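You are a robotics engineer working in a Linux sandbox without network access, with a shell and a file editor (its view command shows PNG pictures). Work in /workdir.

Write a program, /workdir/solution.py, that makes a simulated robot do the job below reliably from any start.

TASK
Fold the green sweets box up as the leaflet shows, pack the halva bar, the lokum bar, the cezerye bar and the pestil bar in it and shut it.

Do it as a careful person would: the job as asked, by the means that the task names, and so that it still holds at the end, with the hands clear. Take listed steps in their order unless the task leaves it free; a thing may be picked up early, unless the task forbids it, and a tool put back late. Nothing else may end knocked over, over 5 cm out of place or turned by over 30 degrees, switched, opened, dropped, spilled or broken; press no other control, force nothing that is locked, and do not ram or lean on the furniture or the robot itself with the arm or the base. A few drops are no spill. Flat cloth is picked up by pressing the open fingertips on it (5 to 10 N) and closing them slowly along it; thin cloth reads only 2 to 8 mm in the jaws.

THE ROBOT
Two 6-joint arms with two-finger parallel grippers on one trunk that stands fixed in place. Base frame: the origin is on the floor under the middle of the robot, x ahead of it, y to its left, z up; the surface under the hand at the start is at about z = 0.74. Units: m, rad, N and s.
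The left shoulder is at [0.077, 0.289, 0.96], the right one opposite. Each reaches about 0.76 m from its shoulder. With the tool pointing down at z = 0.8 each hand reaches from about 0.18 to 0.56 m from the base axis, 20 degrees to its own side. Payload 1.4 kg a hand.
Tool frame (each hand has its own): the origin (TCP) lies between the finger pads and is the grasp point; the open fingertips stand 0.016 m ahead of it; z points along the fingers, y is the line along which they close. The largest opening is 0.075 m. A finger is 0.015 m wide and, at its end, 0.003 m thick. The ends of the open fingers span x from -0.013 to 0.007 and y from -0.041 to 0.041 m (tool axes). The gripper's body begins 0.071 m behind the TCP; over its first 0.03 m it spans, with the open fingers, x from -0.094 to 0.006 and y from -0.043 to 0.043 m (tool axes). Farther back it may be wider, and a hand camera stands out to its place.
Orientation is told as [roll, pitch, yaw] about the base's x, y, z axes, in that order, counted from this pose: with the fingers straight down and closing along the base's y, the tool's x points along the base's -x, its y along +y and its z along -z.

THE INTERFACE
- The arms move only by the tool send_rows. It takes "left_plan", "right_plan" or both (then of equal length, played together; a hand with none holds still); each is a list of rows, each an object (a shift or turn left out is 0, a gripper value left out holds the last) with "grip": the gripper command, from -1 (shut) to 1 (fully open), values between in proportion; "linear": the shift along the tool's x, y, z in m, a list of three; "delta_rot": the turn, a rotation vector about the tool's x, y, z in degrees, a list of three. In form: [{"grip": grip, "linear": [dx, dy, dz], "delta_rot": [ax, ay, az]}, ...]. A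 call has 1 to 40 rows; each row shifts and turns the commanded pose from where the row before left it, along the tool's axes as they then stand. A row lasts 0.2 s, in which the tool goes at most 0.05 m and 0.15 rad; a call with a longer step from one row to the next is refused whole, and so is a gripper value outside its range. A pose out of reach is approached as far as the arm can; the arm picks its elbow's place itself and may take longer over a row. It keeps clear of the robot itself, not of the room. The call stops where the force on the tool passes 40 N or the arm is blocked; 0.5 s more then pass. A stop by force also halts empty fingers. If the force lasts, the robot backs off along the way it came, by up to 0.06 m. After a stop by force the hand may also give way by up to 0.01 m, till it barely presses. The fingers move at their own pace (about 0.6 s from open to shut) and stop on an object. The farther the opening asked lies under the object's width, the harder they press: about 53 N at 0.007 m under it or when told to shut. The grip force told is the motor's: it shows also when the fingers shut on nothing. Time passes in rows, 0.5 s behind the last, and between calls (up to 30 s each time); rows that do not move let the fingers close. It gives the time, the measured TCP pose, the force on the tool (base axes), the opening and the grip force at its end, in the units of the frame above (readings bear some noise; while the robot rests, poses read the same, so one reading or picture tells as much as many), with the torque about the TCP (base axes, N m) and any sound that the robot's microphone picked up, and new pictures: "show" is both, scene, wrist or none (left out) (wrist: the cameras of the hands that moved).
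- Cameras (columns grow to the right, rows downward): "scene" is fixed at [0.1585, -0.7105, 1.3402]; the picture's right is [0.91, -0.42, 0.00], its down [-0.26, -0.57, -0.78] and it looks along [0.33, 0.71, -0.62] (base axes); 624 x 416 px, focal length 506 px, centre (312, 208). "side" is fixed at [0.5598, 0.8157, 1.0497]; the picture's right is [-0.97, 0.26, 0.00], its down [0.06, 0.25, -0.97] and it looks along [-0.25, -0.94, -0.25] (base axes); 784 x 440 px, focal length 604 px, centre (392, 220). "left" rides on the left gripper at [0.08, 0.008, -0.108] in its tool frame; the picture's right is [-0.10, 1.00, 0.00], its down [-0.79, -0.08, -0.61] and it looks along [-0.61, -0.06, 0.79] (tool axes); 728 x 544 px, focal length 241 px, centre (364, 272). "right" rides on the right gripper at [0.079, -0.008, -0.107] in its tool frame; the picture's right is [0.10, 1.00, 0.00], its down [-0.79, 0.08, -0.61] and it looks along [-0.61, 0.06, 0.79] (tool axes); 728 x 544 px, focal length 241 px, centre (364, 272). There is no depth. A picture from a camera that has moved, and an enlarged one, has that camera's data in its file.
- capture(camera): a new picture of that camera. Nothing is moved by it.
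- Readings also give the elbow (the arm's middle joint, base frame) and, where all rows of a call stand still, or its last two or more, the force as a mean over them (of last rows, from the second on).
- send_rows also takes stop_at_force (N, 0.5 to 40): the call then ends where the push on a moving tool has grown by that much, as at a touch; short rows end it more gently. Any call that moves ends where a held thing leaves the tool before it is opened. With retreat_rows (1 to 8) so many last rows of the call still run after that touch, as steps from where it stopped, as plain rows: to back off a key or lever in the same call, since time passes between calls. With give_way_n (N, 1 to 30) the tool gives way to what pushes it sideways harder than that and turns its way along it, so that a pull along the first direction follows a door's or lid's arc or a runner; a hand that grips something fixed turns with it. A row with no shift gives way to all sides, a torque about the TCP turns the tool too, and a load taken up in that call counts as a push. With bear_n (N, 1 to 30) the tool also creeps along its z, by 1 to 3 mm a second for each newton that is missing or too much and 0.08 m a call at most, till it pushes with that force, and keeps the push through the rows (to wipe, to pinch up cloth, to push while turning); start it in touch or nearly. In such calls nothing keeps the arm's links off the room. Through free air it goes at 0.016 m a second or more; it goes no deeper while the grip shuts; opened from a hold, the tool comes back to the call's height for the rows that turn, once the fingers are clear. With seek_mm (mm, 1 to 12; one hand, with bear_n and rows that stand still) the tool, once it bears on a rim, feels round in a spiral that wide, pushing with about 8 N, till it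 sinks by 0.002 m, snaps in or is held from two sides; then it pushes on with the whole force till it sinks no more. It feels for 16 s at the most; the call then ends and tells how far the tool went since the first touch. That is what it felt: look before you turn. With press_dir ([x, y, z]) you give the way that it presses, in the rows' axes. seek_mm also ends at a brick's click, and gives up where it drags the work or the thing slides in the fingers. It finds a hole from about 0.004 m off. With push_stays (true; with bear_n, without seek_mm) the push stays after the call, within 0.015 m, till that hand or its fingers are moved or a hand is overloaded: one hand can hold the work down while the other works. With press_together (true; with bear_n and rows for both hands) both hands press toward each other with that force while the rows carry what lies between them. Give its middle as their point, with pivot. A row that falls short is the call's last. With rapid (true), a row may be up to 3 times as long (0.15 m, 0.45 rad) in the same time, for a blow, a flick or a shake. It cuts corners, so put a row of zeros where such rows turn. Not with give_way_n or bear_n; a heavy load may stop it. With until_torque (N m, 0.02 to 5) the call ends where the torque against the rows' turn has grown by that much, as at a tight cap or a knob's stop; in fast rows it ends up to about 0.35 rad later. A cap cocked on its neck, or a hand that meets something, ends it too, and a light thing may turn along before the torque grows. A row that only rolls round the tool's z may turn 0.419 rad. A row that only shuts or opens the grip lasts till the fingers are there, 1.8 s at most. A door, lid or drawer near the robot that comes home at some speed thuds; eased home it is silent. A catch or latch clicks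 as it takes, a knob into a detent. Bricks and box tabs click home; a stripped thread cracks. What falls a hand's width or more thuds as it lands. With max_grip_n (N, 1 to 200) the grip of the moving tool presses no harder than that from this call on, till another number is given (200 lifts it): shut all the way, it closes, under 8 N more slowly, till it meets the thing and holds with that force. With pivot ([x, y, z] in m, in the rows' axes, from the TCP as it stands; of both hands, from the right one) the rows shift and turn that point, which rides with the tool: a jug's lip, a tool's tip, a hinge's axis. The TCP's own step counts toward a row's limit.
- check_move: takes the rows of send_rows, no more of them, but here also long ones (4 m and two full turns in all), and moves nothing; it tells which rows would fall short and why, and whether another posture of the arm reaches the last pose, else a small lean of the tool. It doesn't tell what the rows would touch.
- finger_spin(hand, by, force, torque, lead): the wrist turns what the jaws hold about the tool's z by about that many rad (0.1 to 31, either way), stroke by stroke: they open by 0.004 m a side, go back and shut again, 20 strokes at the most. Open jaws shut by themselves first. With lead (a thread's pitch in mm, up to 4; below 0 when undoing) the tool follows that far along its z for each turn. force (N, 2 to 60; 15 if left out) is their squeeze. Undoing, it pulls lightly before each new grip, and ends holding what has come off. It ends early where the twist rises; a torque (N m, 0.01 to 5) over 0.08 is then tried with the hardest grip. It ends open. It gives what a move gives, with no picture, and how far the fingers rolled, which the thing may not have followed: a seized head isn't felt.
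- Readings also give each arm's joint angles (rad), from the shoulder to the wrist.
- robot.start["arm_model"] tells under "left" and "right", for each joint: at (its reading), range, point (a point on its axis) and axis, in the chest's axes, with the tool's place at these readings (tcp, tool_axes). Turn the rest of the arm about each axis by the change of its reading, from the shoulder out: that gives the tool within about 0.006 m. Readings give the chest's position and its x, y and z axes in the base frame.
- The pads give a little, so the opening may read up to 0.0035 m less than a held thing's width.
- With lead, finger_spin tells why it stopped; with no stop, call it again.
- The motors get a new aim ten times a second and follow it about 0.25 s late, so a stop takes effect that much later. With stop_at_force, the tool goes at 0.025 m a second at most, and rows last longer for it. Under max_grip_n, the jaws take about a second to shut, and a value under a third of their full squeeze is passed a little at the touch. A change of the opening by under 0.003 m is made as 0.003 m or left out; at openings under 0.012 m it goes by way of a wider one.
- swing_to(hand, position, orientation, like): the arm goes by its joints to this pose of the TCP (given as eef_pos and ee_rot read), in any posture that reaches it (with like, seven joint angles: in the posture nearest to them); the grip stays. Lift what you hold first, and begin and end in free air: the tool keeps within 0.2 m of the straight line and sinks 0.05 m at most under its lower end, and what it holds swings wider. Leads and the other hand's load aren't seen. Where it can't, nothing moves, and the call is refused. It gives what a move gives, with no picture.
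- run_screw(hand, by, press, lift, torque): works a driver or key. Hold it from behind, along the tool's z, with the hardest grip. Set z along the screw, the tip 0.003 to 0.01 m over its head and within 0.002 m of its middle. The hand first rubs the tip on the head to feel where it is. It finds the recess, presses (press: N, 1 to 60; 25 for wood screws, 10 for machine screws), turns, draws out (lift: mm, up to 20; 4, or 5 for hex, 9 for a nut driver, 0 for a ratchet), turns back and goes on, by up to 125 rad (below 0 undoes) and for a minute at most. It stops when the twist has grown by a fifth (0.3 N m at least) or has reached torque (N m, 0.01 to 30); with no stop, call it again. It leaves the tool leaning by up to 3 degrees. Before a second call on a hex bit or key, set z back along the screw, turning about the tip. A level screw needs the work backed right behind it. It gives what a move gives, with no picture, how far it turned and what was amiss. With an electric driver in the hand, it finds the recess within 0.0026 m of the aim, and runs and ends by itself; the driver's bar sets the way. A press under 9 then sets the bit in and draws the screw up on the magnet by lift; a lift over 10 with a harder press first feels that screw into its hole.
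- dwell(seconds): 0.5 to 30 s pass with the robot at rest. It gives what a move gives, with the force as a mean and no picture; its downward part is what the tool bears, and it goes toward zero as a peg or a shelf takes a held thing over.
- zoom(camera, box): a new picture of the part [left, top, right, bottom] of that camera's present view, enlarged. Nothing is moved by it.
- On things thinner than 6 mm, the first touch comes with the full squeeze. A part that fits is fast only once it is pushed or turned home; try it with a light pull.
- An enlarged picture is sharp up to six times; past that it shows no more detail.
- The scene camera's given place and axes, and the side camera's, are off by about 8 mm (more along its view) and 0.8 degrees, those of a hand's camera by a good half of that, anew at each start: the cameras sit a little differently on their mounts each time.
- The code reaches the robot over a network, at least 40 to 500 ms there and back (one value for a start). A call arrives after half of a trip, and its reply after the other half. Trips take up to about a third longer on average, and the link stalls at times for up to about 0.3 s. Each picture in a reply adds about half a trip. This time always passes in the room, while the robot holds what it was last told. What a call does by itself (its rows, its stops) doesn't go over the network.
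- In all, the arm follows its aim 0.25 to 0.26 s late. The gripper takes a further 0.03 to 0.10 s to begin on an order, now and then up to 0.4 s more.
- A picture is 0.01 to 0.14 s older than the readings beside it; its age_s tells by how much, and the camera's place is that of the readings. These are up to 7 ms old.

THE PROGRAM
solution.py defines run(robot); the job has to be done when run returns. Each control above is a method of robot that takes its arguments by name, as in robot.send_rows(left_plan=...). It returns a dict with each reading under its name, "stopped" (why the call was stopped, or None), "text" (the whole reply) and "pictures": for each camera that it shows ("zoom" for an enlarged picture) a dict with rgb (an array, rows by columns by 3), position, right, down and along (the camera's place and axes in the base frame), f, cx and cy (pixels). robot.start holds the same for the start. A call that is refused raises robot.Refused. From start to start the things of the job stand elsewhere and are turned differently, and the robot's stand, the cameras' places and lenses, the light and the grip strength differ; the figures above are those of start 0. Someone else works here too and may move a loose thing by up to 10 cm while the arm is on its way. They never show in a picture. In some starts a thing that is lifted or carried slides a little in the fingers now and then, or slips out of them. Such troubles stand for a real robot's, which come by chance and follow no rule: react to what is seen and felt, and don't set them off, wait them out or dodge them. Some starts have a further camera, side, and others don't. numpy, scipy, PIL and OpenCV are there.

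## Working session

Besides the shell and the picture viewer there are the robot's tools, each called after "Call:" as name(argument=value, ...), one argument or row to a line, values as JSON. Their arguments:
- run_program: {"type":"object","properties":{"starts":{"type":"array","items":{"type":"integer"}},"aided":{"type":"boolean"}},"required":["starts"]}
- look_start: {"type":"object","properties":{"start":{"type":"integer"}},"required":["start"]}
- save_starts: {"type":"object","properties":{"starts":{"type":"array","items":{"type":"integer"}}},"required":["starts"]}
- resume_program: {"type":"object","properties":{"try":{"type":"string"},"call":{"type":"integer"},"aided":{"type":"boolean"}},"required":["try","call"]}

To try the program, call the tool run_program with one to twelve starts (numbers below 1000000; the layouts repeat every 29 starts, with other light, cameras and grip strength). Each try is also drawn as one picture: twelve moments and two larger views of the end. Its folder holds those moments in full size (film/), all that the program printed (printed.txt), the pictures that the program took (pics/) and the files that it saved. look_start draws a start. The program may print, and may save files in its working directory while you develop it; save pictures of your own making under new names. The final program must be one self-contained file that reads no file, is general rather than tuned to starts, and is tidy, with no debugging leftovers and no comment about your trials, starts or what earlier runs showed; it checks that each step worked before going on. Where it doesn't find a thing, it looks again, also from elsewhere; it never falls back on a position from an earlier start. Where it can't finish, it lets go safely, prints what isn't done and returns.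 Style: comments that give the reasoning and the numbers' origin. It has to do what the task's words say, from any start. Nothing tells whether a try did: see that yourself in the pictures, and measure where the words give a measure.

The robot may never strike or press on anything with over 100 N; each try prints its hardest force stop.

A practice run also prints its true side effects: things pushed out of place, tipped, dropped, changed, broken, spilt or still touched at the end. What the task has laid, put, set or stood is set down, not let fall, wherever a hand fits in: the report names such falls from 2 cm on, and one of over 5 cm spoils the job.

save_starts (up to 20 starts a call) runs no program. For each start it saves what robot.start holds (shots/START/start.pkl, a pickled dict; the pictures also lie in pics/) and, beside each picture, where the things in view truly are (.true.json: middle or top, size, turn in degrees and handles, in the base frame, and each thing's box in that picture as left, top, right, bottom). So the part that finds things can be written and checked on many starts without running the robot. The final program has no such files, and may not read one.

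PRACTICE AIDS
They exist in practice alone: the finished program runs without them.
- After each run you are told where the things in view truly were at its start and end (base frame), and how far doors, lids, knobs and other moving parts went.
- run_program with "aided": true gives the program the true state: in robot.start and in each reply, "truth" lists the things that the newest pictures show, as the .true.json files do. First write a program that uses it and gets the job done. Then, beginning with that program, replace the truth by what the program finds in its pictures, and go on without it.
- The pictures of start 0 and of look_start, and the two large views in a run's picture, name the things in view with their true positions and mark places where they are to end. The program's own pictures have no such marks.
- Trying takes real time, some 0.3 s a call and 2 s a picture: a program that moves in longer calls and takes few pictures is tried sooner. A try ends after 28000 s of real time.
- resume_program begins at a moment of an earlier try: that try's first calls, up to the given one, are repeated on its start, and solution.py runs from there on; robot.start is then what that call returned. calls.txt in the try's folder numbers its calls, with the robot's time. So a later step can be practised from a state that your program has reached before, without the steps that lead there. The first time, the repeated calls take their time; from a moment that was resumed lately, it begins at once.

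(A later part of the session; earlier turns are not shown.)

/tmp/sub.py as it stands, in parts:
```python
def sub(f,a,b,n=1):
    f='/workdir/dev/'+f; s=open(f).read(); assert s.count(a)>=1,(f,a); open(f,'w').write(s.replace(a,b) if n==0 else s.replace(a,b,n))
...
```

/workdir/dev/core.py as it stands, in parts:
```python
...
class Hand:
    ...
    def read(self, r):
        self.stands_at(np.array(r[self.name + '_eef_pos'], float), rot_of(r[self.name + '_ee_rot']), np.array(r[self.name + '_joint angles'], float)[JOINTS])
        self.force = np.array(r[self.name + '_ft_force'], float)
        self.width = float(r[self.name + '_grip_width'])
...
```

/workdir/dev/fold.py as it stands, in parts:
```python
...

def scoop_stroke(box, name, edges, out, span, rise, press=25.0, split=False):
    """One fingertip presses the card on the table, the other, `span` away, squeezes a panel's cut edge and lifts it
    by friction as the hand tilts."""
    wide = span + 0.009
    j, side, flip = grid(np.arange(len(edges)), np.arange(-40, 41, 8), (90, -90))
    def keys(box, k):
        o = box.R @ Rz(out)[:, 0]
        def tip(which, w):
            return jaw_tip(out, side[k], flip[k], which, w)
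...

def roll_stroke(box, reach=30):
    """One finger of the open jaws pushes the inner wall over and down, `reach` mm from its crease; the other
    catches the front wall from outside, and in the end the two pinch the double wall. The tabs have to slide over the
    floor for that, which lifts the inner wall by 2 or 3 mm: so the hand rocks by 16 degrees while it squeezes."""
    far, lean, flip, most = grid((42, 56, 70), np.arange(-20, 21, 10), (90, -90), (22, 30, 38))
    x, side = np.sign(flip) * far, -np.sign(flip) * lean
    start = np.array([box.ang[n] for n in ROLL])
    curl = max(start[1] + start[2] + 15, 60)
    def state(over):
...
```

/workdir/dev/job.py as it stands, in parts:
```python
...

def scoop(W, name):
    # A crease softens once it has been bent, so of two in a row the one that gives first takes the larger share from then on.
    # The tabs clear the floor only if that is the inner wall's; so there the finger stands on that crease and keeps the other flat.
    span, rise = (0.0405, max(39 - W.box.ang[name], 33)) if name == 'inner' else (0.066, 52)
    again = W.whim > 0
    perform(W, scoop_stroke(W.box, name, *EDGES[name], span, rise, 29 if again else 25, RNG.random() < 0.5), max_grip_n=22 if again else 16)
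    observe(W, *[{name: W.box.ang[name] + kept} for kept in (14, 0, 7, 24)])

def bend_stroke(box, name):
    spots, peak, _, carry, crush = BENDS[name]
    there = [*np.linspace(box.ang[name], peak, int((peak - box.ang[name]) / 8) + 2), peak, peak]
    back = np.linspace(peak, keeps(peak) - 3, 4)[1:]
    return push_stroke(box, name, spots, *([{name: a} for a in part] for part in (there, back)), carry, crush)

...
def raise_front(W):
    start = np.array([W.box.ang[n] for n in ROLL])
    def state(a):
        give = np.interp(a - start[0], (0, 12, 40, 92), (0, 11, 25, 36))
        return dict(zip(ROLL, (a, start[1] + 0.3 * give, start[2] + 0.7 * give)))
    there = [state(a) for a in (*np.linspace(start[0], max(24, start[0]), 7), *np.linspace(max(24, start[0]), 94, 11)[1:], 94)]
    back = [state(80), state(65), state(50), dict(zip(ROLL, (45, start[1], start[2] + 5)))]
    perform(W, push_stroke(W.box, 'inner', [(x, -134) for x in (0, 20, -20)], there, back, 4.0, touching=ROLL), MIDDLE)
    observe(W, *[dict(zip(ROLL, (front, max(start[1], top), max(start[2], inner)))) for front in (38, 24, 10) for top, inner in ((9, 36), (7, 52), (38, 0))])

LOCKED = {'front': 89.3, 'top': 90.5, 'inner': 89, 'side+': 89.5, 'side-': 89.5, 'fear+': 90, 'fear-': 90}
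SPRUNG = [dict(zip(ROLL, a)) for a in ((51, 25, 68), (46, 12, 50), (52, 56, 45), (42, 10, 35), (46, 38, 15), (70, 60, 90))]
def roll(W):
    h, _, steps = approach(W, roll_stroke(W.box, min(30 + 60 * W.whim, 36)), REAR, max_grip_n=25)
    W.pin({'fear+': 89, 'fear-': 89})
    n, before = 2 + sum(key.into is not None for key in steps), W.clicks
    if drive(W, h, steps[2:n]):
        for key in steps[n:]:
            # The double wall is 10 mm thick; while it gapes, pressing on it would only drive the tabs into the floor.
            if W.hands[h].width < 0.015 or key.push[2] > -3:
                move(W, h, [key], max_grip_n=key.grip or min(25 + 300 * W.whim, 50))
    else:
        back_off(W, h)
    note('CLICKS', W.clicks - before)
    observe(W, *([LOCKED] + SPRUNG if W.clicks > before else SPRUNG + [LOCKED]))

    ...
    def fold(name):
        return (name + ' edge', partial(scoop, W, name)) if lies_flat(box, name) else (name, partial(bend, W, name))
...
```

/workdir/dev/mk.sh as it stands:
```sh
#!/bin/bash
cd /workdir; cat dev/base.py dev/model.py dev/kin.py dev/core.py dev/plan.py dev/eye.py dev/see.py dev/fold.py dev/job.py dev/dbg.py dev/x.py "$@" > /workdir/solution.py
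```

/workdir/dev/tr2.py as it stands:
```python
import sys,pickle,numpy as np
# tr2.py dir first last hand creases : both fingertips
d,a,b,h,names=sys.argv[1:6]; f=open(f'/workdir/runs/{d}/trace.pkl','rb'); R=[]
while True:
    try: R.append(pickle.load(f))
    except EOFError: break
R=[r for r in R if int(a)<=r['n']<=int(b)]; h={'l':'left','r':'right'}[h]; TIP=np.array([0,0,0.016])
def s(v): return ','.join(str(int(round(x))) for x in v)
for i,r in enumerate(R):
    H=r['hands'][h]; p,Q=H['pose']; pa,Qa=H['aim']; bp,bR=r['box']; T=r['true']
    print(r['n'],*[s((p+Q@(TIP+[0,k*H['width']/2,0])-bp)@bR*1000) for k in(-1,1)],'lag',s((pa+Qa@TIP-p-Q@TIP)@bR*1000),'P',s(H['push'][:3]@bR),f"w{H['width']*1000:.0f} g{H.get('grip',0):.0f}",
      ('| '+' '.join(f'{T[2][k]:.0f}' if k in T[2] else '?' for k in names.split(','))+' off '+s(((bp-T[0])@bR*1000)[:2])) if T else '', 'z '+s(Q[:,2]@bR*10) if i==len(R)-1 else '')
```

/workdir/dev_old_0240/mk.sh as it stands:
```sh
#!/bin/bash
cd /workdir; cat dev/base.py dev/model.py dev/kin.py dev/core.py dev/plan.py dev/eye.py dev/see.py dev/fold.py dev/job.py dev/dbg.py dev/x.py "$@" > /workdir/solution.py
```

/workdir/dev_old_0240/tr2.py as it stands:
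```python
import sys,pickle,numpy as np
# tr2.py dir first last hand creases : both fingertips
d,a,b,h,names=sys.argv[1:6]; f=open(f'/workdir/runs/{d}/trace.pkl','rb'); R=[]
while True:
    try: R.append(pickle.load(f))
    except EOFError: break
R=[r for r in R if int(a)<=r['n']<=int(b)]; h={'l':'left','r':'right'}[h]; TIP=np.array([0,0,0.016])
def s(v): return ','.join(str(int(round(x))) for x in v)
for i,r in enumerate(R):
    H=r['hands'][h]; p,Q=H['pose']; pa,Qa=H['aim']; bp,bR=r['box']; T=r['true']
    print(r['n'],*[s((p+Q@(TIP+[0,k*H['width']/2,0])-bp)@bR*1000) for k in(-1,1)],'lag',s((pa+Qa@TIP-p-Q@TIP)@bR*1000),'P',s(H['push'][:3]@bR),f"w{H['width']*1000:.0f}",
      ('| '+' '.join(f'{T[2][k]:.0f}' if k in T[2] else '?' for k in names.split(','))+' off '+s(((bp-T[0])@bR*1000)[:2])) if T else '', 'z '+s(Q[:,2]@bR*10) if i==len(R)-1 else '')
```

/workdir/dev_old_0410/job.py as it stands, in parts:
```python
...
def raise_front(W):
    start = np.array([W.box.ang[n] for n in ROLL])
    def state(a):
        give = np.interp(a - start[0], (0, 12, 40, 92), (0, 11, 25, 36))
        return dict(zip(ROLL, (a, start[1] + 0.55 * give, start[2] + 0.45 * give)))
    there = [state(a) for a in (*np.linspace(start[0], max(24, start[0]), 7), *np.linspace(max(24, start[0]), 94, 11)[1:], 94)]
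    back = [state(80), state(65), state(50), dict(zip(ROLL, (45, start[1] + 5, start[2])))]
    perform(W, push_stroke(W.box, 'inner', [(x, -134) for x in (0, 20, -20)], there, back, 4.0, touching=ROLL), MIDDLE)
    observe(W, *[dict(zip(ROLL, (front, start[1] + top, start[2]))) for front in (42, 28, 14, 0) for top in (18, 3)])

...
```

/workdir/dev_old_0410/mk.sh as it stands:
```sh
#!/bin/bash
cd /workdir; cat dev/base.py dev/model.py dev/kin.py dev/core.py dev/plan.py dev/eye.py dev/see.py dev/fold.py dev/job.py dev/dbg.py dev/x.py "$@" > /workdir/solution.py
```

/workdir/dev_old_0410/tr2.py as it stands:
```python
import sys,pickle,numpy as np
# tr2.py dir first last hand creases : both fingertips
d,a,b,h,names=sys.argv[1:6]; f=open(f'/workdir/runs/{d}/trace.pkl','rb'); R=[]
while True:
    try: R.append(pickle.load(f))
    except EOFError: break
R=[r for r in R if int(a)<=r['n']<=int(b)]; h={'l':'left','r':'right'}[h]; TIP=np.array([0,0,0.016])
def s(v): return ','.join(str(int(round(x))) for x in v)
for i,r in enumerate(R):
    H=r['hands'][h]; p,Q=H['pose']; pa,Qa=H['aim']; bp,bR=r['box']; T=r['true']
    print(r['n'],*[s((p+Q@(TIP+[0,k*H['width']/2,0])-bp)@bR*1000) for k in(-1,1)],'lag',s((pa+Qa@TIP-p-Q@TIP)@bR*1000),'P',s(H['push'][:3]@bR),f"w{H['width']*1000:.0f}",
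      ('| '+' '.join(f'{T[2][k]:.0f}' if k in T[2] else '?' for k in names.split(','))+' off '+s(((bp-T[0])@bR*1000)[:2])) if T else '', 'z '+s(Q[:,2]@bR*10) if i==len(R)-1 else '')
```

```bash
cd /workdir; cat /tmp/sub.py; cp -r dev dev_old_0525; python3 - <<'E'
exec(open('/tmp/sub.py').read())
import os
old=open('/workdir/dev_old_0410/fold.py').read()
a=old.index('def scoop_stroke'); b=old.index('def roll_stroke')
new=open('/workdir/dev/fold.py').read()
c=new.index('def scoop_stroke'); d=new.index('def roll_stroke')
open('/workdir/dev/fold.py','w').write(new[:c]+old[a:b]+new[d:])
old=open('/workdir/dev_old_0410/job.py').read(); new=open('/workdir/dev/job.py').read()
a=old.index('def scoop('); b=old.index('def bend_stroke'); c=new.index('def scoop('); d=new.index('def bend_stroke')
new=new[:c]+old[a:b]+new[d:]
open('/workdir/dev/job.py','w').write(new)
sub('job.py','start[1] + 0.3 * give, start[2] + 0.7 * give','start[1] + 0.55 * give, start[2] + 0.45 * give')
sub('job.py','(45, start[1], start[2] + 5)','(45, start[1] + 5, start[2])')
sub('job.py','for top, inner in ((9, 36), (7, 52), (38, 0))','for top, inner in ((38, 0), (14, 30))')
sub('job.py','((51, 25, 68), (46, 12, 50), (52, 56, 45), (42, 10, 35), (46, 38, 15), (70, 60, 90))','((52, 56, 45), (52, 55, 33), (46, 38, 15), (42, 33, 4), (51, 25, 68), (70, 70, 75))')
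sub('job.py','min(30 + 60 * W.whim, 36)','34')
sub('job.py','min(25 + 300 * W.whim, 50)','50')
E
diff dev_old_0410/see.py dev/see.py; sed -n 1,242p dev/see.py
```

```text
def sub(f,a,b,n=1):
    f='/workdir/dev/'+f; s=open(f).read(); assert s.count(a)>=1,(f,a); open(f,'w').write(s.replace(a,b) if n==0 else s.replace(a,b,n))
def between_(f,a,b,new):
    f='/workdir/dev/'+f; s=open(f).read(); i=s.index(a); j=s.index(b,i) if b else len(s); open(f,'w').write(s[:i]+new+s[j:])
147c147
< CURLS = [(a, 0) for a in range(0, 104, 7)] + [(a, a) for a in range(12, 92, 4)] + [(a, a / 3) for a in range(40, 100, 7)]
---
> CURLS = [(a / 4, a) for a in range(0, 90, 6)] + [(a, a) for a in range(12, 92, 6)] + [(a, 0) for a in range(12, 62, 7)] + [(55, 20), (55, 35), (40, 75), (60, 90)]

# ---------------------------------------------------------------- finding things
def placed(points, poses):
    """Points (in a thing's axes, z from the table) at each of its poses x, y, yaw."""
    c, s = np.cos(np.radians(poses[:, 2:])), np.sin(np.radians(poses[:, 2:]))
    x, y, z = points.T
    return np.stack([poses[:, :1] + c * x - s * y, poses[:, 1:2] + s * x + c * y, TABLE + z + 0 * c], -1)

def search(score, middle, half, count):
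    """The pose with the best score within a range, by sampling ever closer round the best few."""
    poses = middle + RNG.uniform(-1, 1, (count, 3)) * half
    spread = np.array(half) / count ** (1 / 3) * 2
    for keep in (30, 12, 6, 3, 2, 1):
        best = poses[np.argsort(-np.concatenate([score(poses[i:i + 2000]) for i in range(0, len(poses), 2000)]))[:keep]]
        poses = np.r_[best, np.repeat(best, 600 // keep, 0) + RNG.normal(0, 1, (600, 3)) * spread]
        spread = spread * 0.5
    return best[0], score(best)[0]

def sampled(view, image, P):
    """An image's values at points, and 0 where they are out of the picture."""
    uv = view.project(P)[0].astype(np.float32)
    return cv2.remap(image, uv[..., 0], uv[..., 1], cv2.INTER_LINEAR, borderValue=0)

def unhidden(view):
    """1 where the picture shows no arm."""
    mask = np.ones(view.rgb.shape[:2], np.float32)
    centres, radii = view.balls
    uv, depth = view.project(centres)
    for c, d, r, far in zip(uv, depth, radii, np.linalg.norm(centres - view.pos, axis=1)):
        if d > r and far > r + 0.03:
            cv2.circle(mask, np.round(c).astype(int).tolist(), int(view.f * r * np.sqrt(far / d) / d) + 2, 0, -1)
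    return mask

def find_box(box, views, half):
    """The box, folded as it is, moved within a range to where its silhouette lies nearest to that of the green in the pictures."""
    Rs, ts = frames = box.frames()
    rim = (ts[E_PANEL] + apply(Rs[E_PANEL], E_POINT + 0.002 * E_OUT))[::3]
    seen = []
    for v in views:
        green, shown = v.feat[..., 0] > 0.08, unhidden(v)
        far = sum(cv2.distanceTransform((~(m & (shown > 0))).astype(np.uint8), cv2.DIST_L2, 3) for m in (green, ~green))
        image = shown * (0.7 - np.minimum(far * np.linalg.norm(v.pos - box.pos) / v.f, 0.05) / 0.05)
        seen.append((v, image.astype(np.float32), (rim[first_hit(frames, v.pos, rim - v.pos)[1] < 0] - [*box.pos[:2], TABLE]) @ box.R))
    def score(poses):
        return np.mean([sampled(v, image, placed(points, poses)).mean(1) for v, image, points in seen], 0)
    x, y, yaw = search(score, np.r_[box.pos[:2], box.yaw], half, 8000)[0]
    return Box([x, y, box.pos[2]], Rz(yaw), box.ang)

# Log red over green, log blue over green and log brightness, each less that of the table's wood, which takes out a camera's colour cast.
COLOURS = {'wood': (0, 0, -0.15), 'green': (-0.65, 0.2, -0.6), 'grey': (-0.17, 0.3, -0.9), 'halva': (-0.18, 0.25, 0.3),
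           'lokum': (0.18, 0.41, -0.05), 'cezerye': (0.3, -0.3, -0.15), 'pestil': (0.06, 0.64, -0.75)}
BARS = ('halva', 'lokum', 'cezerye', 'pestil')
BAR = np.array([0.0425, 0.016, 0.0095])     # half sizes

def colours(view):
    """For each colour, how much each pixel belongs to it (0 where an arm is in the way)."""
    r, g, b = np.log(cv2.GaussianBlur(view.rgb.astype(np.float32), (0, 0), 0.7) + 6).transpose(2, 0, 1)
    hue = np.dstack([r - g, b - g, g])
    wood = hue[(np.abs(hue[..., 0] - 0.27) < 0.17) & (np.abs(hue[..., 1] + 0.5) < 0.27)]
    hue -= np.median(wood, 0) if len(wood) > 2000 else np.float32([0.21, -0.36, 4.9])
    far = np.array([np.square((hue - np.float32(c)) * np.float32([1, 1, 0.25])).sum(2) for c in COLOURS.values()])
    near = np.exp((far.min(0) - far) / 0.015)
    return dict(zip(COLOURS, near / near.sum(0) * unhidden(view)))

def ring(a, b):
    """Points round a rectangle with these half sizes."""
    return np.array([(u * a, s * b) for s in (-1, 1) for u in np.linspace(-0.9, 0.9, 7)] + [(s * a, u * b) for s in (-1, 1) for u in (-0.7, -0.25, 0.25, 0.7)])

def level(points, z):
    return np.c_[points, np.full(len(points), z)]

def find_bar(name, views, middle=(0.42, 0.0), half=(0.36, 0.66), taken=()):
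    """A bar's block and how well it matches (0 to 1): its colour just inside its outline, and table or card just outside."""
    images = []
    for v in views:
        c = v.colours = v.colours or colours(v)
        # Print and glare are as white as the halva's wrapper.
        own = c[name] + 0.5 * c['halva'] * (name != 'halva')
        images.append((own - c['wood'] - 0.5 * c['green'] - 0.3 * c['grey'], c['wood'] + c['green'] - own, c[name], sum(c.values())))
    inside, outside = ring(*BAR[:2] - 0.002), ring(*BAR[:2] + 0.003)
    points = np.concatenate([level(p, z) for p in (inside, outside) for z in (0.001, 2 * BAR[2])])
    def score(poses):
        P, total, shown = placed(points, poses), 0, 0
        for v, (own, ground, _, seen) in zip(views, images):
            a, b = np.split(P, 2, 1)
            # A point beside the bar is hidden by it at one of the two heights at most.
            match = sampled(v, own, a).mean(1) + np.maximum(*np.split(sampled(v, ground, b), 2, 1)).mean(1)
            part = sampled(v, seen, P).mean(1)
            weight = part / np.linalg.norm(a[:, 0] - v.pos, axis=1) ** 2
            total, shown = total + weight * match / 2, shown + weight * part
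        return total / (shown + 1.5) - sum(np.linalg.norm(poses[:, :2] - other[:2], axis=1) < 0.025 for other in taken)
    cells = np.stack(np.meshgrid(*[np.arange(m - h, m + h, 0.005) for m, h in zip(middle, half)], [TABLE + BAR[2]], indexing='ij'), -1)[:, :, 0]
    plan = sum(sampled(v, image[2], cells) for v, image in zip(views, images)) / (0.5 + sum(sampled(v, image[3], cells) for v, image in zip(views, images)))
    spots = cv2.GaussianBlur(plan, (0, 0), 2) - 2 * cv2.GaussianBlur(plan, (0, 0), 9)
    found = []
    for _ in range(5):
        i, j = np.unravel_index(spots.argmax(), spots.shape)
        spots[max(i - 6, 0):i + 7, max(j - 6, 0):j + 7] = -9
        found.append(search(score, np.r_[cells[i, j, :2], 0], (0.03, 0.03, 90), 1500))
    (x, y, yaw), match = max(found, key=lambda f: f[1])
    return block((x, y, TABLE + BAR[2]), BAR, Rz(yaw)), match

SHEET = np.array([0.21, 0.149, 0.004])      # the leaflet is an A3 sheet that leans back on its stand at 60 degrees
def find_leaflet(views):
    """The leaflet's block and how well it matches: white along its margin, and wood before its foot and beside its lower corners."""
    def on_sheet(points):
        return level(np.array(points), 0) @ Rx(60).T + [0, 0, 0.003]
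    margin = on_sheet([(x, 0.005) for x in np.linspace(-0.2, 0.2, 11)] + [(s * 0.205, y) for s in (-1, 1) for y in np.linspace(0.01, 0.29, 12)])
    beside = np.r_[[(x, -0.008, 0) for x in np.linspace(-0.2, 0.2, 11)], on_sheet([(s * 0.218, y) for s in (-1, 1) for y in np.linspace(0.01, 0.15, 8)])]
    images = []
    for v in views:
        c = v.colours = v.colours or colours(v)
        white = cv2.GaussianBlur(c['halva'] + 0.7 * c['grey'] - c['wood'], (0, 0), 2)
        images.append((white, cv2.GaussianBlur(c['wood'] - 0.5 * c['halva'], (0, 0), 2)))
    def score(poses):
        return np.mean([sampled(v, white, placed(margin, poses)).mean(1) + sampled(v, wood, placed(beside, poses)).mean(1) for v, (white, wood) in zip(views, images)], 0) / 2
    (x, y, yaw), match = search(score, (0.62, 0, -90), (0.25, 0.4, 40), 20000)
    R = Rz(yaw) @ Rx(60)
    return block([x, y, TABLE + 0.003] + SHEET[1] * R[:, 1], SHEET, R), match

def snap(W, cameras):
    return [W.place_view(c, W.robot.capture(camera=c)['pictures'][c]) for c in cameras]

def crease_match(box, views, names, values):
    """How well the panels that ride on a crease match the pictures, for each of the `values` of the named creases."""
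    moving, every = RIDES[NAMES.index(names[0])] > 0, 3 if len(names) > 1 else 1
    Rs, ts = box.frames()
    others, variants = (Rs, ts - 9 * moving[:, None] * UP), [box.with_(dict(zip(names, v))).frames() for v in values]
    k = np.flatnonzero(np.isin(E_PANEL, [NAMES.index(n) for n in names]))[::every]
    Rs, ts = (np.array(a)[:, E_PANEL[k]] for a in zip(*variants))
    inside, total = ts + apply(Rs, E_POINT[k] - 0.005 * E_OUT[k]), np.zeros(len(values))
    for v in views:
        e = visible_edges(v, others, np.flatnonzero(moving[E_PANEL])[::every], variants)
        off, w = find_edges(v, e, 0.004)
        total += np.bincount(e['variant'], w * np.exp(-(off / e['scale'] / 0.003) ** 2) - 0.3, len(values))
        # Where no other panel is behind or before it, the panel itself has to show green.
        ray = inside - v.pos
        alone = first_hit(others, v.pos, ray.reshape(-1, 3))[1].reshape(len(values), -1) < 0
        total += np.sum(alone * np.abs(np.sum(Rs[..., 2] * ray, -1)) / np.linalg.norm(ray, axis=-1) * sampled(v, v.green, inside), 1)
    return total * every

SIDES = (('+', 1), ('-', -1))
EARS = ('fear+', 'fear-', 'bear+', 'bear-')
ROLL = ('front', 'top', 'inner')
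# The angles at which each crease, or pair of them, may be found; a crease comes before those that ride on it.
SCANS = [((n,), np.arange(-60 if n in EARS else 0, 108, 3)[:, None]) for n in ('side+', 'side-', *EARS)]
CURLS = [(a / 4, a) for a in range(0, 90, 6)] + [(a, a) for a in range(12, 92, 6)] + [(a, 0) for a in range(12, 62, 7)] + [(55, 20), (55, 35), (40, 75), (60, 90)]
SCANS += [(ROLL, np.array([(a, *curl) for a in range(0, 92, 5) for curl in CURLS])), (('back', 'lid'), np.transpose(grid(*[range(0, 97, 4)] * 2)))]
SCANS += [((n,), np.arange(0, 108, 3)[:, None]) for n in ('flap', 'wing+', 'wing-')]

def rescan(W, views, best):
    """A fit only finds a crease near its guess, so one whose panels match badly is tried at all angles."""
    for names, values in SCANS if len(views) == len(W.cameras) and best.share > 0.25 else ():
        moving = RIDES[NAMES.index(names[0])] > 0
        if W.free.issuperset(names) and best.good[moving].sum() < 0.7 * best.seen[moving].sum() + 5:
            values = np.r_[[[best.fitted.ang[n] for n in names]], values]
            match = np.concatenate([crease_match(best.fitted, best.views, names, part) for part in np.array_split(values, len(values) // 200 + 1)])
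            found = values[match.argmax()]
            if match.max() > match[0] + 7 and np.abs(np.cumsum(found - values[0])).max() > 5:
                again = W.trial(views, [best.box.with_(dict(zip(names, found)))], WIDE if best.moved else FINE, best.moved)
                note('  SCAN', names, np.round(values[0]), found, round(match.max() - match[0]), round(again.score - best.score))
                best = again if again.score > best.score + 8 else best
    return best

def look(W, cameras, tries=({},)):
    """Update the state from new pictures; `tries` lists crease angles that the box may have. Gives the views."""
    views, guesses = snap(W, cameras), [W.box.with_(t) for t in tries]
    while True:
        first = W.trial(views, guesses)
        best = rescan(W, views, first)
        if best.share < 0.7:
            # The box may have been moved; a fit at another place has to be clearly better.
            places = [find_box(g, views, (0.13, 0.13, 45)) for g in (first.box, guesses[-1])[:len(guesses)]]
            place = max((W.trial(views, [p], WIDE, 0.02) for p in places), key=lambda t: t.score).box
            moved = rescan(W, views, W.trial(views, [Box(place.pos, place.R, g.ang) for g in guesses] + [first.box], WIDE, 0.02))
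            best = moved if moved.score > best.score + 0.08 * best.seen.sum() + 10 else best
            note('  SEARCH', 'moved' if best is moved else 'same', round(best.share, 2), round(moved.share, 2))
        if len(views) == len(W.cameras) or best.share > 0.45 and np.linalg.norm(best.box.pos + best.step[:3] - W.box.pos) < 0.015:
            break
        views += snap(W, [c for c in W.cameras if c not in cameras])
    if best.share < 0.3:
        raise Trouble('the box is not where it was')
    W.accept(best, views)
    looked(W, views, best)
    return views

def taken_by(W, name):
    """The places of the other bars."""
    return [W.things[n][0] for n in BARS if n != name and n in W.things] + [W.box.at(x, 3) for n, x in W.packed.items() if n != name]

def find_bars(W, views, names):
    """The halva comes last, since glare on another bar looks like it."""
    for name in names:
        W.things.pop(name, None)
    for name in sorted(names, key=lambda n: n == 'halva'):
        bar, match = find_bar(name, views, taken=taken_by(W, name))
        note('  bar', name, mm(bar[0][:2], 0), round(float(match), 2))
        if match > 0.42:
            W.things[name] = bar

def overview(W, lean, x=0.3, y=0.3):
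    """Pictures from high over each side of the table, with the fingers pointing forward by `lean` so that they hide less of it."""
    for h, s in sorted(zip(HANDS, (1, -1)), key=lambda o: o[1] * W.hands[o[0]].tip()[1]):
        travel(W, h, (np.array([x + 0.002 * lean, s * y, 0.97]), leaning(lean, 180, 180)), OPEN)

def calibrate(W, matches):
    """Find each camera's place on its hand from the fingertips in its picture; this takes a plain ground behind them."""
    for h, hand in W.hands.items():
        if matches[h] < 0.5:
            eye, match = find_eye(hand, W.robot.zoom(camera=h, box=[250, 200, 480, 372])['pictures']['zoom'])
            note('  eye', h, mm(eye - hand.mount[0]), round(float(match), 2))
            if match > matches[h]:
                hand.eye, matches[h] = (eye, hand.eye[1]), match

def survey(W):
    """Find the flat blank, the leaflet and the bars."""
    matches, W.box = dict.fromkeys(HANDS, 0.3), Box((0.38, 0, TABLE + CARD / 2), np.eye(3))
    calibrate(W, matches)
    for x, y in ((0.3, 0.3), (0.27, 0.2), (0.3, 0.42)):
        overview(W, 0, x, y)
        calibrate(W, matches)
        views = snap(W, W.cameras)
        guesses = [find_box(Box((0.38, 0, TABLE + CARD / 2), Rz(yaw)), views, (0.25, 0.35, 50)) for yaw in (0, 90, 180, 270)]
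        best = W.trial(views, guesses, (0.06, 0.045, 0.03) + WIDE, 0.05)
        note('  blank', round(best.share, 2))
        if best.share < 0.55:
            continue
        W.accept(best, views)
        looked(W, views, best)
        overview(W, 28, x, y)
        views += look(W, HANDS)
        leaflet, match = find_leaflet(views)
        note('  leaflet', mm(leaflet[0][:2], 0), round(float(match), 2))
        find_bars(W, views, BARS)
        if match > 0.3 and len(W.things) >= len(BARS):
            W.things['leaflet'] = leaflet
            # The table reaches at least as far as what lies on it.
            points = [W.box.at(*1000 * p, 0, n) for n in NAMES for p in PANELS[n]['outline']] + [W.things[n][0] for n in BARS]
            points += [leaflet[0] + s * SHEET[0] * leaflet[1][:, 0] for s in (-1, 1)]
            W.table = cv2.convexHull(np.float32(points)[:, :2].copy())
            return
    raise Trouble('the blank, the leaflet or a bar was not found')
```

```bash
cd /workdir; dev/mk.sh dev/e56.py; python3 -c "import ast;ast.parse(open('solution.py').read())"
```

```text
(no output)
```

Call:
resume_program(
  try="086_start7",
  call=520,
  aided=true,
)

```text
start 7: the program ran to its end; ended at 1140 s after 136 calls; force stops 0; side effects: gb box is still touched; picture: runs/090_start7/film.png
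truly, at the start (base frame, m): green sweets box middle [0.394, -0.186, 0.741], turned 9.0 degrees; halva bar middle [0.297, 0.228, 0.749], turned 61.0 degrees; green sweets box inside top [0.394, -0.184, 0.743], turned 9.0 degrees; lokum bar middle [0.627, 0.201, 0.749], turned -118.0 degrees; cezerye bar middle [0.319, -0.429, 0.749], turned -13.0 degrees; pestil bar middle [0.487, -0.405, 0.749], turned -77.0 degrees; green sweets box left lid wing middle [0.259, -0.029, 0.741], turned to 0.0 degrees (shut 90.0, open 0.0); green sweets box lid middle [0.367, -0.015, 0.741], turned to -0.0 degrees (shut 90.0, open 0.0); green sweets box lid flap middle [0.354, 0.064, 0.741], turned to 0.0 degrees (shut 90.0, open 0.0); green sweets box left back ear middle [0.263, -0.117, 0.741], turned to 0.0 degrees (shut 90.0, open 0.0); green sweets box back wall middle [0.38, -0.098, 0.741], turned to -0.0 degrees (shut 90.0, open 0.0); green sweets box left front ear middle [0.291, -0.295, 0.741], turned to -0.0 degrees (shut 90.0, open 0.0); green sweets box left side middle [0.276, -0.205, 0.741], turned to 0.0 degrees (shut 90.0, open 0.0); green sweets box front wall middle [0.408, -0.274, 0.741], turned to -0.0 degrees (shut 90.0, open 0.0); green sweets box wall top middle [0.412, -0.299, 0.741], turned to -0.0 degrees (shut 90.0, open 0.0); green sweets box inner wall middle [0.416, -0.324, 0.741], turned to 0.0 degrees (shut 90.0, open 0.0)
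truly, at the end (base frame, m): green sweets box middle [0.383, -0.128, 0.741], turned -6.0 degrees; halva bar middle [0.297, 0.228, 0.749], turned 61.0 degrees; green sweets box inside top [0.384, -0.126, 0.743], turned -6.0 degrees; lokum bar middle [0.627, 0.201, 0.749], turned -118.0 degrees; cezerye bar middle [0.319, -0.429, 0.749], turned -13.0 degrees; pestil bar middle [0.487, -0.405, 0.749], turned -77.0 degrees; green sweets box back wall middle [0.392, -0.039, 0.741], turned to 0.0 degrees (shut 90.0, open 0.0); green sweets box left back ear middle [0.319, -0.057, 0.764], turned to 88.3 degrees (shut 90.0, open 0.0); green sweets box right back ear middle [0.461, -0.073, 0.764], turned to 90.7 degrees (shut 90.0, open 0.0); green sweets box wall top middle [0.377, -0.191, 0.787], turned to 88.6 degrees (shut 90.0, open 0.0); green sweets box inner wall middle [0.377, -0.187, 0.765], turned to 90.4 degrees (shut 90.0, open 0.0); green sweets box front wall middle [0.377, -0.194, 0.764], turned to 89.3 degrees (shut 90.0, open 0.0); green sweets box left side middle [0.287, -0.118, 0.764], turned to 89.3 degrees (shut 90.0, open 0.0); green sweets box lid middle [0.401, 0.044, 0.742], turned to -0.0 degrees (shut 90.0, open 0.0); green sweets box right side middle [0.48, -0.138, 0.764], turned to 89.3 degrees (shut 90.0, open 0.0); green sweets box left lid wing middle [0.293, 0.058, 0.742], turned to 0.0 degrees (shut 90.0, open 0.0)
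truly, parts that move: green sweets box left lid wing turns from 90 (shut) to 0 (open) degrees: 0 at the start, 0 to 0 on the way, 0 at the end; green sweets box lid turns from 90 (shut) to 0 (open) degrees: -0 at the start, -0.1 to -0 on the way, -0 at the end; green sweets box lid flap turns from 90 (shut) to 0 (open) degrees: 0 at the start, 0 to 0 on the way, 0 at the end; green sweets box left back ear turns from 90 (shut) to 0 (open) degrees: 0 at the start, -22 to 153.5 on the way, 88.3 at the end; green sweets box back wall turns from 90 (shut) to 0 (open) degrees: -0 at the start, -0 to 3.8 on the way, 0 at the end; green sweets box left front ear turns from 90 (shut) to 0 (open) degrees: -0 at the start, -21.9 to 155.1 on the way, 89.6 at the end; green sweets box left side turns from 90 (shut) to 0 (open) degrees: 0 at the start, 0 to 138.6 on the way, 89.3 at the end; green sweets box front wall turns from 90 (shut) to 0 (open) degrees: -0 at the start, -0.1 to 90.9 on the way, 89.3 at the end
```

```bash
cd /workdir; cat runs/090_start7/log.txt | cut -c1-200; python3 dev/tr2.py 090_start7 520 700 r front,top,inner | grep -v ' g0 *$' | head -120
```

```text
STEP roll #1 call 520 t 924 real 927 cpu 1
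READY right 82 0.62
look 526 l 172/202 off [10.0, -2.0, 1.0] 0 top 25/38 inner 12/2
look 529 r 152/211 off [9.0, -0.0, 1.0] -1 top 30/38 inner 8/2
STOP stopped in row 3 (right hand): the held thing left the tool; the comma [[-1.1, 1.0, 4.0], [1.5, -0.1, 0.7]]
STOP stopped in row 1 (right hand): the held thing left the tool; the comma [[-0.7, 0.5, 3.6], [-2.5, -2.0, 2.8]]
CLICKS 0
look 569 lrss 533/709 off [9.0, 1.0, 1.0] 0 top 61/55 inner 39/45
  now [423.0, -182.0] -2 front 52 top 61 inner 39 side+ 83 fear+ 85 bear+ 91 side- 85 fear- 91 bear- 88
STEP roll #2 call 572 t 1001 real 1027 cpu 4
SLIDE 0.53 [-0.034  0.057 -4.323]
READY right 63 1.2
look 578 r 179/213 off [10.0, 0.0, 1.0] 0 top 62/55 inner 38/45 fear- 91/88
look 596 lrss 849/1160 off [9.0, 0.0, 1.0] 0 top 64/55 inner 37/45 fear+ 84/88
  now [391.0, -127.0] -6 front 52 top 64 inner 37 side+ 83 fear+ 84 bear+ 91 side- 84 fear- 89 bear- 88
READY right 82 0.95
look 603 l 167/192 off [10.0, -1.0, 1.0] 0 top 65/55 inner 36/45
  SEARCH same 0.55 0.54
look 606 r 107/195 off [10.0, 0.0, 1.0] 0 top 65/55 inner 36/45
STOP stopped in row 2 (right hand): the held thing left the tool; the comma [[-0.5, 5.4, 6.7], [1.3, -7.3, 10.6]]
SOUND ['heard: click, click'] []
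CLICKS 2
look 653 lrss 528/739 off [10.0, 1.0, 1.0] 0 top 94/89 fear- 85/90
  now [393.0, -127.0] -6 front 91 top 94 inner 91 side+ 90 fear+ 86 bear+ 91 side- 89 fear- 85 bear- 88
STEP end call 656 t 1138 real 1192 cpu 14
521 -5,-147,85 -5,-147,85 lag 0,-1,1 P 0,0,0 w0 g0 | 40 38 2 off 9,1 
522 -4,-147,85 -4,-147,85 lag 0,-1,0 P 0,0,0 w0 g0 | 40 38 2 off 9,1 
523 -14,-160,79 6,-134,91 lag 0,0,0 P 0,0,0 w34 g0 | 40 38 2 off 9,1 
524 -63,-166,73 -63,-137,90 lag -1,1,0 P 0,0,0 w34 g0 | 40 38 2 off 9,1 
525 -63,-167,73 -63,-137,90 lag -1,1,0 P 0,0,0 w34 g0 | 40 38 2 off 9,1 
527 -65,-164,73 -65,-135,90 lag -1,1,0 P 0,0,0 w34 g0 | 40 38 2 off 10,-2 
528 -65,-164,73 -65,-135,90 lag -1,1,0 P 0,0,0 w34 g0 | 40 38 2 off 10,-1 
530 -68,-158,62 -68,-129,79 lag 1,0,-1 P 0,0,0 w34 g0 | 40 38 2 off 8,0 
531 -70,-149,50 -70,-120,67 lag 0,0,-1 P 0,0,0 w34 g0 | 40 38 2 off 9,0 
532 -70,-142,49 -70,-112,66 lag 0,0,-1 P 0,1,0 w34 g0 | 41 38 2 off 9,0 
533 -71,-135,52 -71,-105,69 lag 0,1,0 P 0,1,0 w34 g0 | 47 38 2 off 9,0 
534 -70,-128,56 -70,-96,74 lag 0,2,2 P 0,1,0 w37 g0 | 54 38 2 off 9,1 
535 -69,-117,58 -69,-83,78 lag -1,0,0 P 0,1,0 w40 g0 | 62 42 2 off 9,0 
536 -69,-111,58 -68,-74,80 lag -1,1,-1 P 0,1,0 w43 g0 | 66 46 2 off 9,0 
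537 -69,-104,56 -68,-64,79 lag -1,1,-2 P 0,1,0 w47 g0 | 71 49 3 off 9,0 
538 -69,-96,51 -69,-53,76 lag -1,0,-1 P 0,1,-1 w50 g0 | 77 53 4 off 9,0 
539 -69,-88,47 -69,-45,72 lag -1,-1,-1 P 0,1,-1 w50 g0 | 81 56 5 off 9,0 
540 -69,-84,43 -69,-41,68 lag -1,0,-1 P -1,1,-1 w50 g1 | 82 62 6 off 9,0 
541 -69,-81,39 -68,-37,64 lag -1,0,-2 P -1,1,-2 w50 g1 | 84 67 8 off 9,0 
542 -69,-82,29 -69,-32,58 lag -1,-1,-2 P -1,1,-3 w57 g1 | 87 71 10 off 9,0 
543 -69,-79,20 -69,-30,49 lag -1,-2,1 P -1,1,-3 w57 g1 | 88 82 10 off 9,0 
544 -69,-77,17 -69,-30,44 lag -1,-1,-1 P -1,0,-3 w54 g1 | 89 88 11 off 9,0 
545 -69,-75,13 -69,-31,39 lag -1,0,-1 P -1,0,-3 w52 g0 | 89 95 11 off 9,0 
546 -72,-68,19 -72,-28,37 lag 0,-2,-5 P -1,-1,-3 w44 g6 | 88 94 15 off 11,-2 
547 -71,-70,19 -71,-31,37 lag 0,-2,-5 P -1,-1,-3 w44 g5 | 88 95 14 off 10,1 
548 -71,-72,17 -71,-32,35 lag 1,0,-2 P -1,-1,-4 w43 g4 | 88 95 15 off 11,2 
549 -70,-69,19 -70,-51,20 lag 1,3,-7 P 0,0,-2 w18 g53 | 89 96 63 off 11,2 
550 -70,-69,19 -70,-51,20 lag 0,3,-6 P 0,0,-2 w18 g52 | 89 95 64 off 11,2 
551 -71,-69,20 -71,-51,21 lag 1,2,-7 P 0,0,-2 w18 g53 | 89 94 65 off 11,2 
552 -71,-68,23 -71,-50,22 lag 1,-1,-8 P 0,0,-2 w18 g52 | 91 87 73 off 11,2 
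553 -70,-67,26 -70,-50,25 lag 0,-5,-11 P 0,0,-2 w18 g53 | 91 86 75 off 11,1 
554 -70,-66,30 -70,-49,28 lag 0,-9,-14 P 0,0,-2 w18 g54 | 91 85 76 off 11,1 
555 -70,-67,30 -70,-49,28 lag 0,-8,-14 P 0,0,-2 w18 g53 | 91 84 78 off 11,1 
556 -70,-70,23 -70,-50,20 lag 0,-2,-4 P 0,0,0 w20 g4 | 90 84 77 off 11,2 
557 -71,-71,22 -71,-51,20 lag 1,-2,-3 P 0,0,0 w20 g5 | 90 85 77 off 11,2 
558 -71,-70,22 -71,-50,21 lag 1,-3,-4 P 0,0,0 w20 g5 | 89 86 76 off 10,1 
559 -72,-70,22 -72,-51,22 lag 2,-3,-4 P 0,0,0 w19 g5 | 88 87 75 off 10,1 
560 -72,-71,21 -72,-51,21 lag 2,-2,-10 P 0,0,-2 w19 g4 | 88 87 75 off 10,1 
561 -72,-71,20 -72,-50,20 lag 2,-4,-9 P 0,0,-1 w21 g12 | 89 93 67 off 10,1 
562 -72,-68,21 -73,-51,21 lag 0,-2,-10 P 0,0,0 w18 g40 | 89 83 81 off 12,-1 
563 -71,-71,22 -72,-52,22 lag 0,-3,-11 P 0,0,0 w19 g3 | 88 87 76 off 10,2 
564 -72,-84,22 -72,-39,20 lag 2,-5,-9 P 0,0,0 w45 g1 | 87 81 62 off 10,2 
565 -72,-104,24 -71,-35,20 lag 2,2,-1 P 0,0,0 w70 g0 | 87 84 56 off 10,2 
566 -68,-101,42 -68,-31,38 lag -2,-2,5 P 0,0,0 w70 g0 | 81 67 54 off 10,3 
567 -67,-102,63 -67,-32,60 lag -3,-1,4 P 0,0,0 w70 g0 | 52 55 45 off 10,3 
568 -67,-103,79 -67,-34,75 lag -3,1,3 P 0,0,0 w70 g0 | 52 55 45 off 10,3 
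573 -66,-100,80 -65,-31,76 lag -4,1,2 P 0,0,0 w70 g0 | 52 55 45 off 9,1 
574 -65,-100,80 -64,-31,77 lag -4,1,2 P 0,0,0 w70 g0 | 52 55 45 off 9,1 
575 -65,-100,81 -64,-31,77 lag -4,1,1 P 0,0,0 w70 g0 | 52 55 45 off 9,1 
576 -65,-83,80 -64,-48,78 lag -4,0,1 P 0,0,0 w36 g0 | 52 55 45 off 9,1 
577 -77,0,74 -112,0,73 lag -4,-1,0 P 0,0,0 w36 g0 | 52 55 45 off 9,1 
579 -82,-3,50 -118,-3,50 lag 1,3,9 P 0,0,0 w36 g0 | 52 55 45 off 10,1 
580 -83,-3,30 -119,-3,30 lag 2,3,8 P 0,0,0 w36 g0 | 52 55 45 off 10,1 
581 -81,-1,18 -117,-2,18 lag 1,2,6 P 0,0,0 w36 g0 | 52 55 45 off 10,1 
582 -81,-1,20 -117,0,20 lag 0,0,3 P 0,0,0 w36 g0 | 52 55 45 off 10,1 
583 -81,-1,21 -117,0,21 lag 0,1,2 P 0,0,0 w36 g0 | 52 55 45 off 10,1 
584 -81,0,23 -117,0,23 lag 0,0,0 P 0,0,0 w36 g0 | 52 55 45 off 10,1 
585 -91,1,25 -106,1,25 lag 0,0,-2 P 0,0,0 w15 g0 | 52 55 45 off 10,1 
586 -97,0,25 -99,0,25 lag -1,0,-2 P 0,0,0 w2 g20 | 52 55 45 off 10,0 
587 -102,13,25 -105,13,25 lag -1,-2,3 P 0,0,0 w2 g19 | 52 55 45 off 14,-9 
588 -112,26,26 -114,27,26 lag 0,0,2 P 0,0,0 w2 g19 | 52 55 45 off 24,-22 
589 -119,37,27 -121,37,27 lag 1,0,0 P 0,0,0 w2 g19 | 52 55 45 off 30,-31 
590 -125,50,27 -127,51,27 lag -2,2,1 P 0,0,0 w2 g19 | 52 55 45 off 36,-42 
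591 -132,64,26 -134,64,26 lag 0,-1,-3 P 0,0,0 w2 g19 | 52 55 45 off 44,-54 
592 -117,62,20 -150,65,20 lag 0,-1,3 P 0,0,0 w33 g0 | 52 55 45 off 44,-54 
593 -114,63,38 -148,65,38 lag -3,-1,0 P 0,0,0 w33 g0 | 52 55 45 off 44,-54 
594 -117,62,59 -151,65,59 lag 1,-1,1 P 0,0,0 w33 g0 | 52 55 45 off 44,-54 
595 -117,62,73 -150,65,73 lag 0,-1,0 P 0,0,0 w33 g0 | 52 55 45 off 44,-54 
600 -72,2,74 -126,2,74 lag 0,-1,-1 P 0,0,0 w54 g0 | 52 55 45 off 9,1 
601 -64,-128,66 -64,-82,93 lag 0,0,0 P 0,0,0 w54 g0 | 52 55 45 off 9,1 
602 -64,-128,66 -64,-82,93 lag 0,1,0 P 0,0,0 w54 g0 | 52 55 45 off 9,1 
604 -67,-127,66 -66,-80,93 lag 0,1,0 P 0,0,0 w54 g0 | 52 55 45 off 9,1 
605 -67,-127,66 -66,-80,93 lag 0,1,0 P 0,0,0 w54 g0 | 52 55 45 off 9,1 
607 -66,-118,54 -66,-71,81 lag -1,-2,-1 P 0,0,0 w54 g0 | 52 55 45 off 10,1 
608 -70,-113,39 -70,-67,66 lag 0,2,0 P 0,0,0 w54 g0 | 52 55 45 off 10,1 
609 -73,-112,37 -73,-66,64 lag 3,1,2 P 0,0,0 w54 g0 | 52 55 45 off 10,1 
610 -75,-112,37 -74,-66,64 lag 5,1,1 P 0,0,0 w54 g0 | 52 55 45 off 10,1 
611 -75,-112,37 -74,-66,64 lag 5,1,1 P 0,0,0 w54 g0 | 52 55 45 off 10,1 
612 -73,-108,31 -73,-62,58 lag 3,0,2 P 0,1,-1 w54 g0 | 52 60 48 off 10,1 
613 -68,-100,31 -69,-54,58 lag -2,-1,0 P 0,0,-1 w54 g0 | 56 60 47 off 10,1 
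614 -68,-93,30 -69,-49,55 lag -1,0,-1 P 0,0,-1 w51 g0 | 62 61 48 off 10,1 
615 -68,-87,27 -68,-43,52 lag -1,0,-2 P 0,0,-2 w51 g1 | 68 61 49 off 10,1 
616 -69,-82,20 -69,-39,46 lag -1,1,0 P 0,0,-2 w51 g1 | 73 62 52 off 10,1 
617 -69,-79,18 -69,-35,43 lag -1,1,-1 P 0,0,-2 w51 g0 | 76 63 52 off 10,1 
618 -70,-74,18 -70,-32,42 lag 0,1,-5 P 0,0,-2 w48 g2 | 77 63 52 off 10,1 
619 -71,-74,18 -70,-32,41 lag 0,1,-5 P -1,0,-4 w48 g2 | 77 62 53 off 10,1 
620 -71,-74,18 -70,-31,41 lag 0,0,-5 P -1,1,-5 w48 g3 | 78 62 53 off 10,1 
621 -71,-73,18 -70,-31,41 lag 0,0,-5 P -1,1,-6 w48 g3 | 78 61 54 off 10,1 
622 -71,-73,17 -70,-31,41 lag 0,-1,-4 P -1,1,-7 w48 g4 | 79 60 55 off 10,1 
623 -73,-69,23 -72,-31,41 lag 1,0,-9 P -1,1,-7 w42 g23 | 83 34 82 off 13,-1 
624 -71,-73,24 -70,-32,44 lag 1,1,-11 P -1,1,-7 w46 g0 | 78 56 57 off 10,1 
625 -70,-70,15 -70,-28,35 lag 1,-2,-1 P -1,2,-10 w47 g6 | 84 41 78 off 10,1 
626 -69,-66,26 -69,-29,32 lag -1,-10,-16 P 0,0,-2 w38 g50 | 90 2 118 off 10,1 
627 -69,-66,26 -69,-28,31 lag -1,-10,-15 P 0,0,-2 w38 g49 | 91 4 117 off 10,0 
628 -69,-66,26 -70,-28,29 lag 0,-11,-14 P 0,0,-2 w38 g47 | 91 8 115 off 10,0 
629 -70,-66,27 -70,-28,28 lag 0,-14,-13 P 0,0,-2 w38 g47 | 91 13 112 off 10,1 
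630 -70,-65,29 -70,-28,28 lag 0,-17,-14 P 0,0,-2 w37 g46 | 91 16 111 off 10,1 
631 -69,-65,32 -69,-28,28 lag 0,-20,-15 P 0,0,-2 w37 g46 | 91 18 111 off 10,1 
632 -70,-68,28 -70,-34,23 lag 0,-16,-10 P 0,0,-2 w34 g49 | 91 14 123 off 10,1 
633 -70,-69,27 -70,-36,23 lag -1,-12,-9 P 0,0,-1 w33 g5 | 91 30 110 off 10,1 
634 -70,-69,25 -70,-41,23 lag 0,-8,-6 P 0,0,0 w28 g3 | 89 46 103 off 10,1 
635 -70,-68,22 -70,-52,21 lag 0,-3,-3 P 0,0,0 w17 g7 | 90 55 112 off 10,1 
636 -71,-67,19 -71,-57,18 lag 2,-1,-1 P 0,0,0 w10 g9 | 90 64 116 off 10,1 
637 -71,-68,21 -71,-58,21 lag 0,0,-3 P 0,0,0 w10 g9 | 90 66 113 off 10,1 
638 -71,-68,21 -71,-58,21 lag 1,0,-5 P 0,0,-4 w10 g8 | 90 72 108 off 10,1 
639 -71,-68,20 -71,-58,20 lag 1,0,-7 P 0,0,-9 w10 g9 | 90 76 105 off 10,1 
640 -71,-68,20 -71,-58,19 lag 1,0,-9 P 0,0,-14 w10 g9 | 90 80 101 off 10,1 
641 -72,-68,18 -72,-59,17 lag 2,0,-7 P 0,0,-20 w10 g10 | 90 81 100 off 10,1 
642 -74,-69,16 -74,-59,16 lag 4,1,-6 P 0,0,-26 w10 g10 | 90 84 96 off 10,1 
643 -75,-70,16 -76,-60,15 lag 6,2,-6 P 0,0,-31 w10 g10 | 90 90 91 off 10,1 
644 -71,-68,19 -71,-58,19 lag 1,0,-10 P 0,0,-12 w10 g10 | 90 91 90 off 10,1 
645 -72,-68,21 -72,-58,20 lag 2,-1,-10 P 0,0,-2 w10 g10 | 90 91 90 off 10,1 
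646 -70,-73,21 -71,-53,20 lag 0,-1,-10 P 0,0,-1 w20 g0 | 89 89 90 off 10,1 
647 -70,-74,21 -70,-54,20 lag 0,-1,-9 P 0,0,0 w20 g0 | 89 89 90 off 10,1 
648 -70,-89,21 -70,-44,19 lag 0,0,-8 P 0,0,0 w45 g0 | 90 89 90 off 10,1 
649 -67,-103,24 -67,-33,20 lag -3,1,0 P 0,0,0 w70 g0 | 89 89 90 off 10,1 
650 -66,-100,43 -66,-30,40 lag -4,-3,3 P 0,0,0 w70 g0 | 89 89 90 off 10,1 
651 -67,-102,65 -67,-31,62 lag -3,-1,2 P 0,0,0 w70 g0 | 89 89 90 off 10,1 
652 -68,-102,81 -68,-31,78 lag -2,-2,1 P 0,0,0 w70 g0 | 89 89 90 off 10,1 z -4,0,-9
```

```bash
cd /workdir; grep -n -A12 'STEP roll' runs/086_start3/log.txt | cut -c1-170 | head -30;  grep -n -A10 'STEP roll' runs/089_start48/log.txt | cut -c1-170 | head -30; grep -n -i click runs/090_start7/calls.txt runs/086_start3/calls.txt | head; sed -n 636,646p runs/090_start7/calls.txt | cut -c1-200
```

```text
111:STEP roll #1 call 527 t 831 real 1316 cpu 118
112-SLIDE -9 [ -0.042  -0.019 -15.375]
113-READY right 63 1.21
114-look 533 r 166/209 off [10.0, 5.0, 2.0] 1 top 32/11 inner 11/35
115-look 549 lrss 730/919 off [11.0, 6.0, 2.0] 1 top 31/11 inner 13/35
116-  now [382.0, -33.0] 7 front 36 top 31 inner 13 side+ 84 fear+ 91 bear+ 93 side- 85 fear- 88 bear- 89
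117-READY right 82 0.31
118-look 556 l 137/154 off [10.0, 5.0, 2.0] 1 top 30/11 inner 12/35
119-look 559 r 158/198 off [10.0, 6.0, 2.0] 1 top 31/11 inner 11/35
120-STOP stopped in row 2 (right hand): the held thing left the tool; the comma [[-0.9, 1.9, 4.2], [0.4, -1.0, -0.3]]
121-SOUND ['heard: click, click'] []
122-CLICKS 2
123-  SCAN ('fear-',) [88.] [78.] 8 -7
116:STEP roll #1 call 658 t 1044 real 1480 cpu 152
117-SLIDE -9 [ -0.048   0.026 -70.295]
118-READY right 9 1.04
119-look 664 r 175/194 off [-6.0, 4.0, 1.0] 0 top 6/2 inner 43/49
120-look 679 lrss 837/1115 off [-5.0, 4.0, 1.0] 1 top 5/1 inner 42/49
121-  now [387.0, -137.0] 7 front 39 top 5 inner 42 side+ 83 fear+ 89 bear+ 93 side- 83 fear- 89 bear- 91
122-READY right 82 0.8
123-look 685 l 140/157 off [-6.0, 4.0, 1.0] 1 top 5/1 inner 42/49
124-look 688 r 151/212 off [-5.0, 3.0, 1.0] 1 top 5/1 inner 42/49
125-SOUND ['heard: click, click'] []
126-CLICKS 2
636 1115.8 s send_rows
637 1117.3 s send_rows
638 1118.6 s send_rows
639 1119.8 s send_rows
640 1121.1 s send_rows
641 1122.5 s send_rows
642 1123.8 s send_rows
643 1125.0 s send_rows
644 1126.3 s send_rows
645 1127.5 s send_rows
646 1128.8 s send_rows
```

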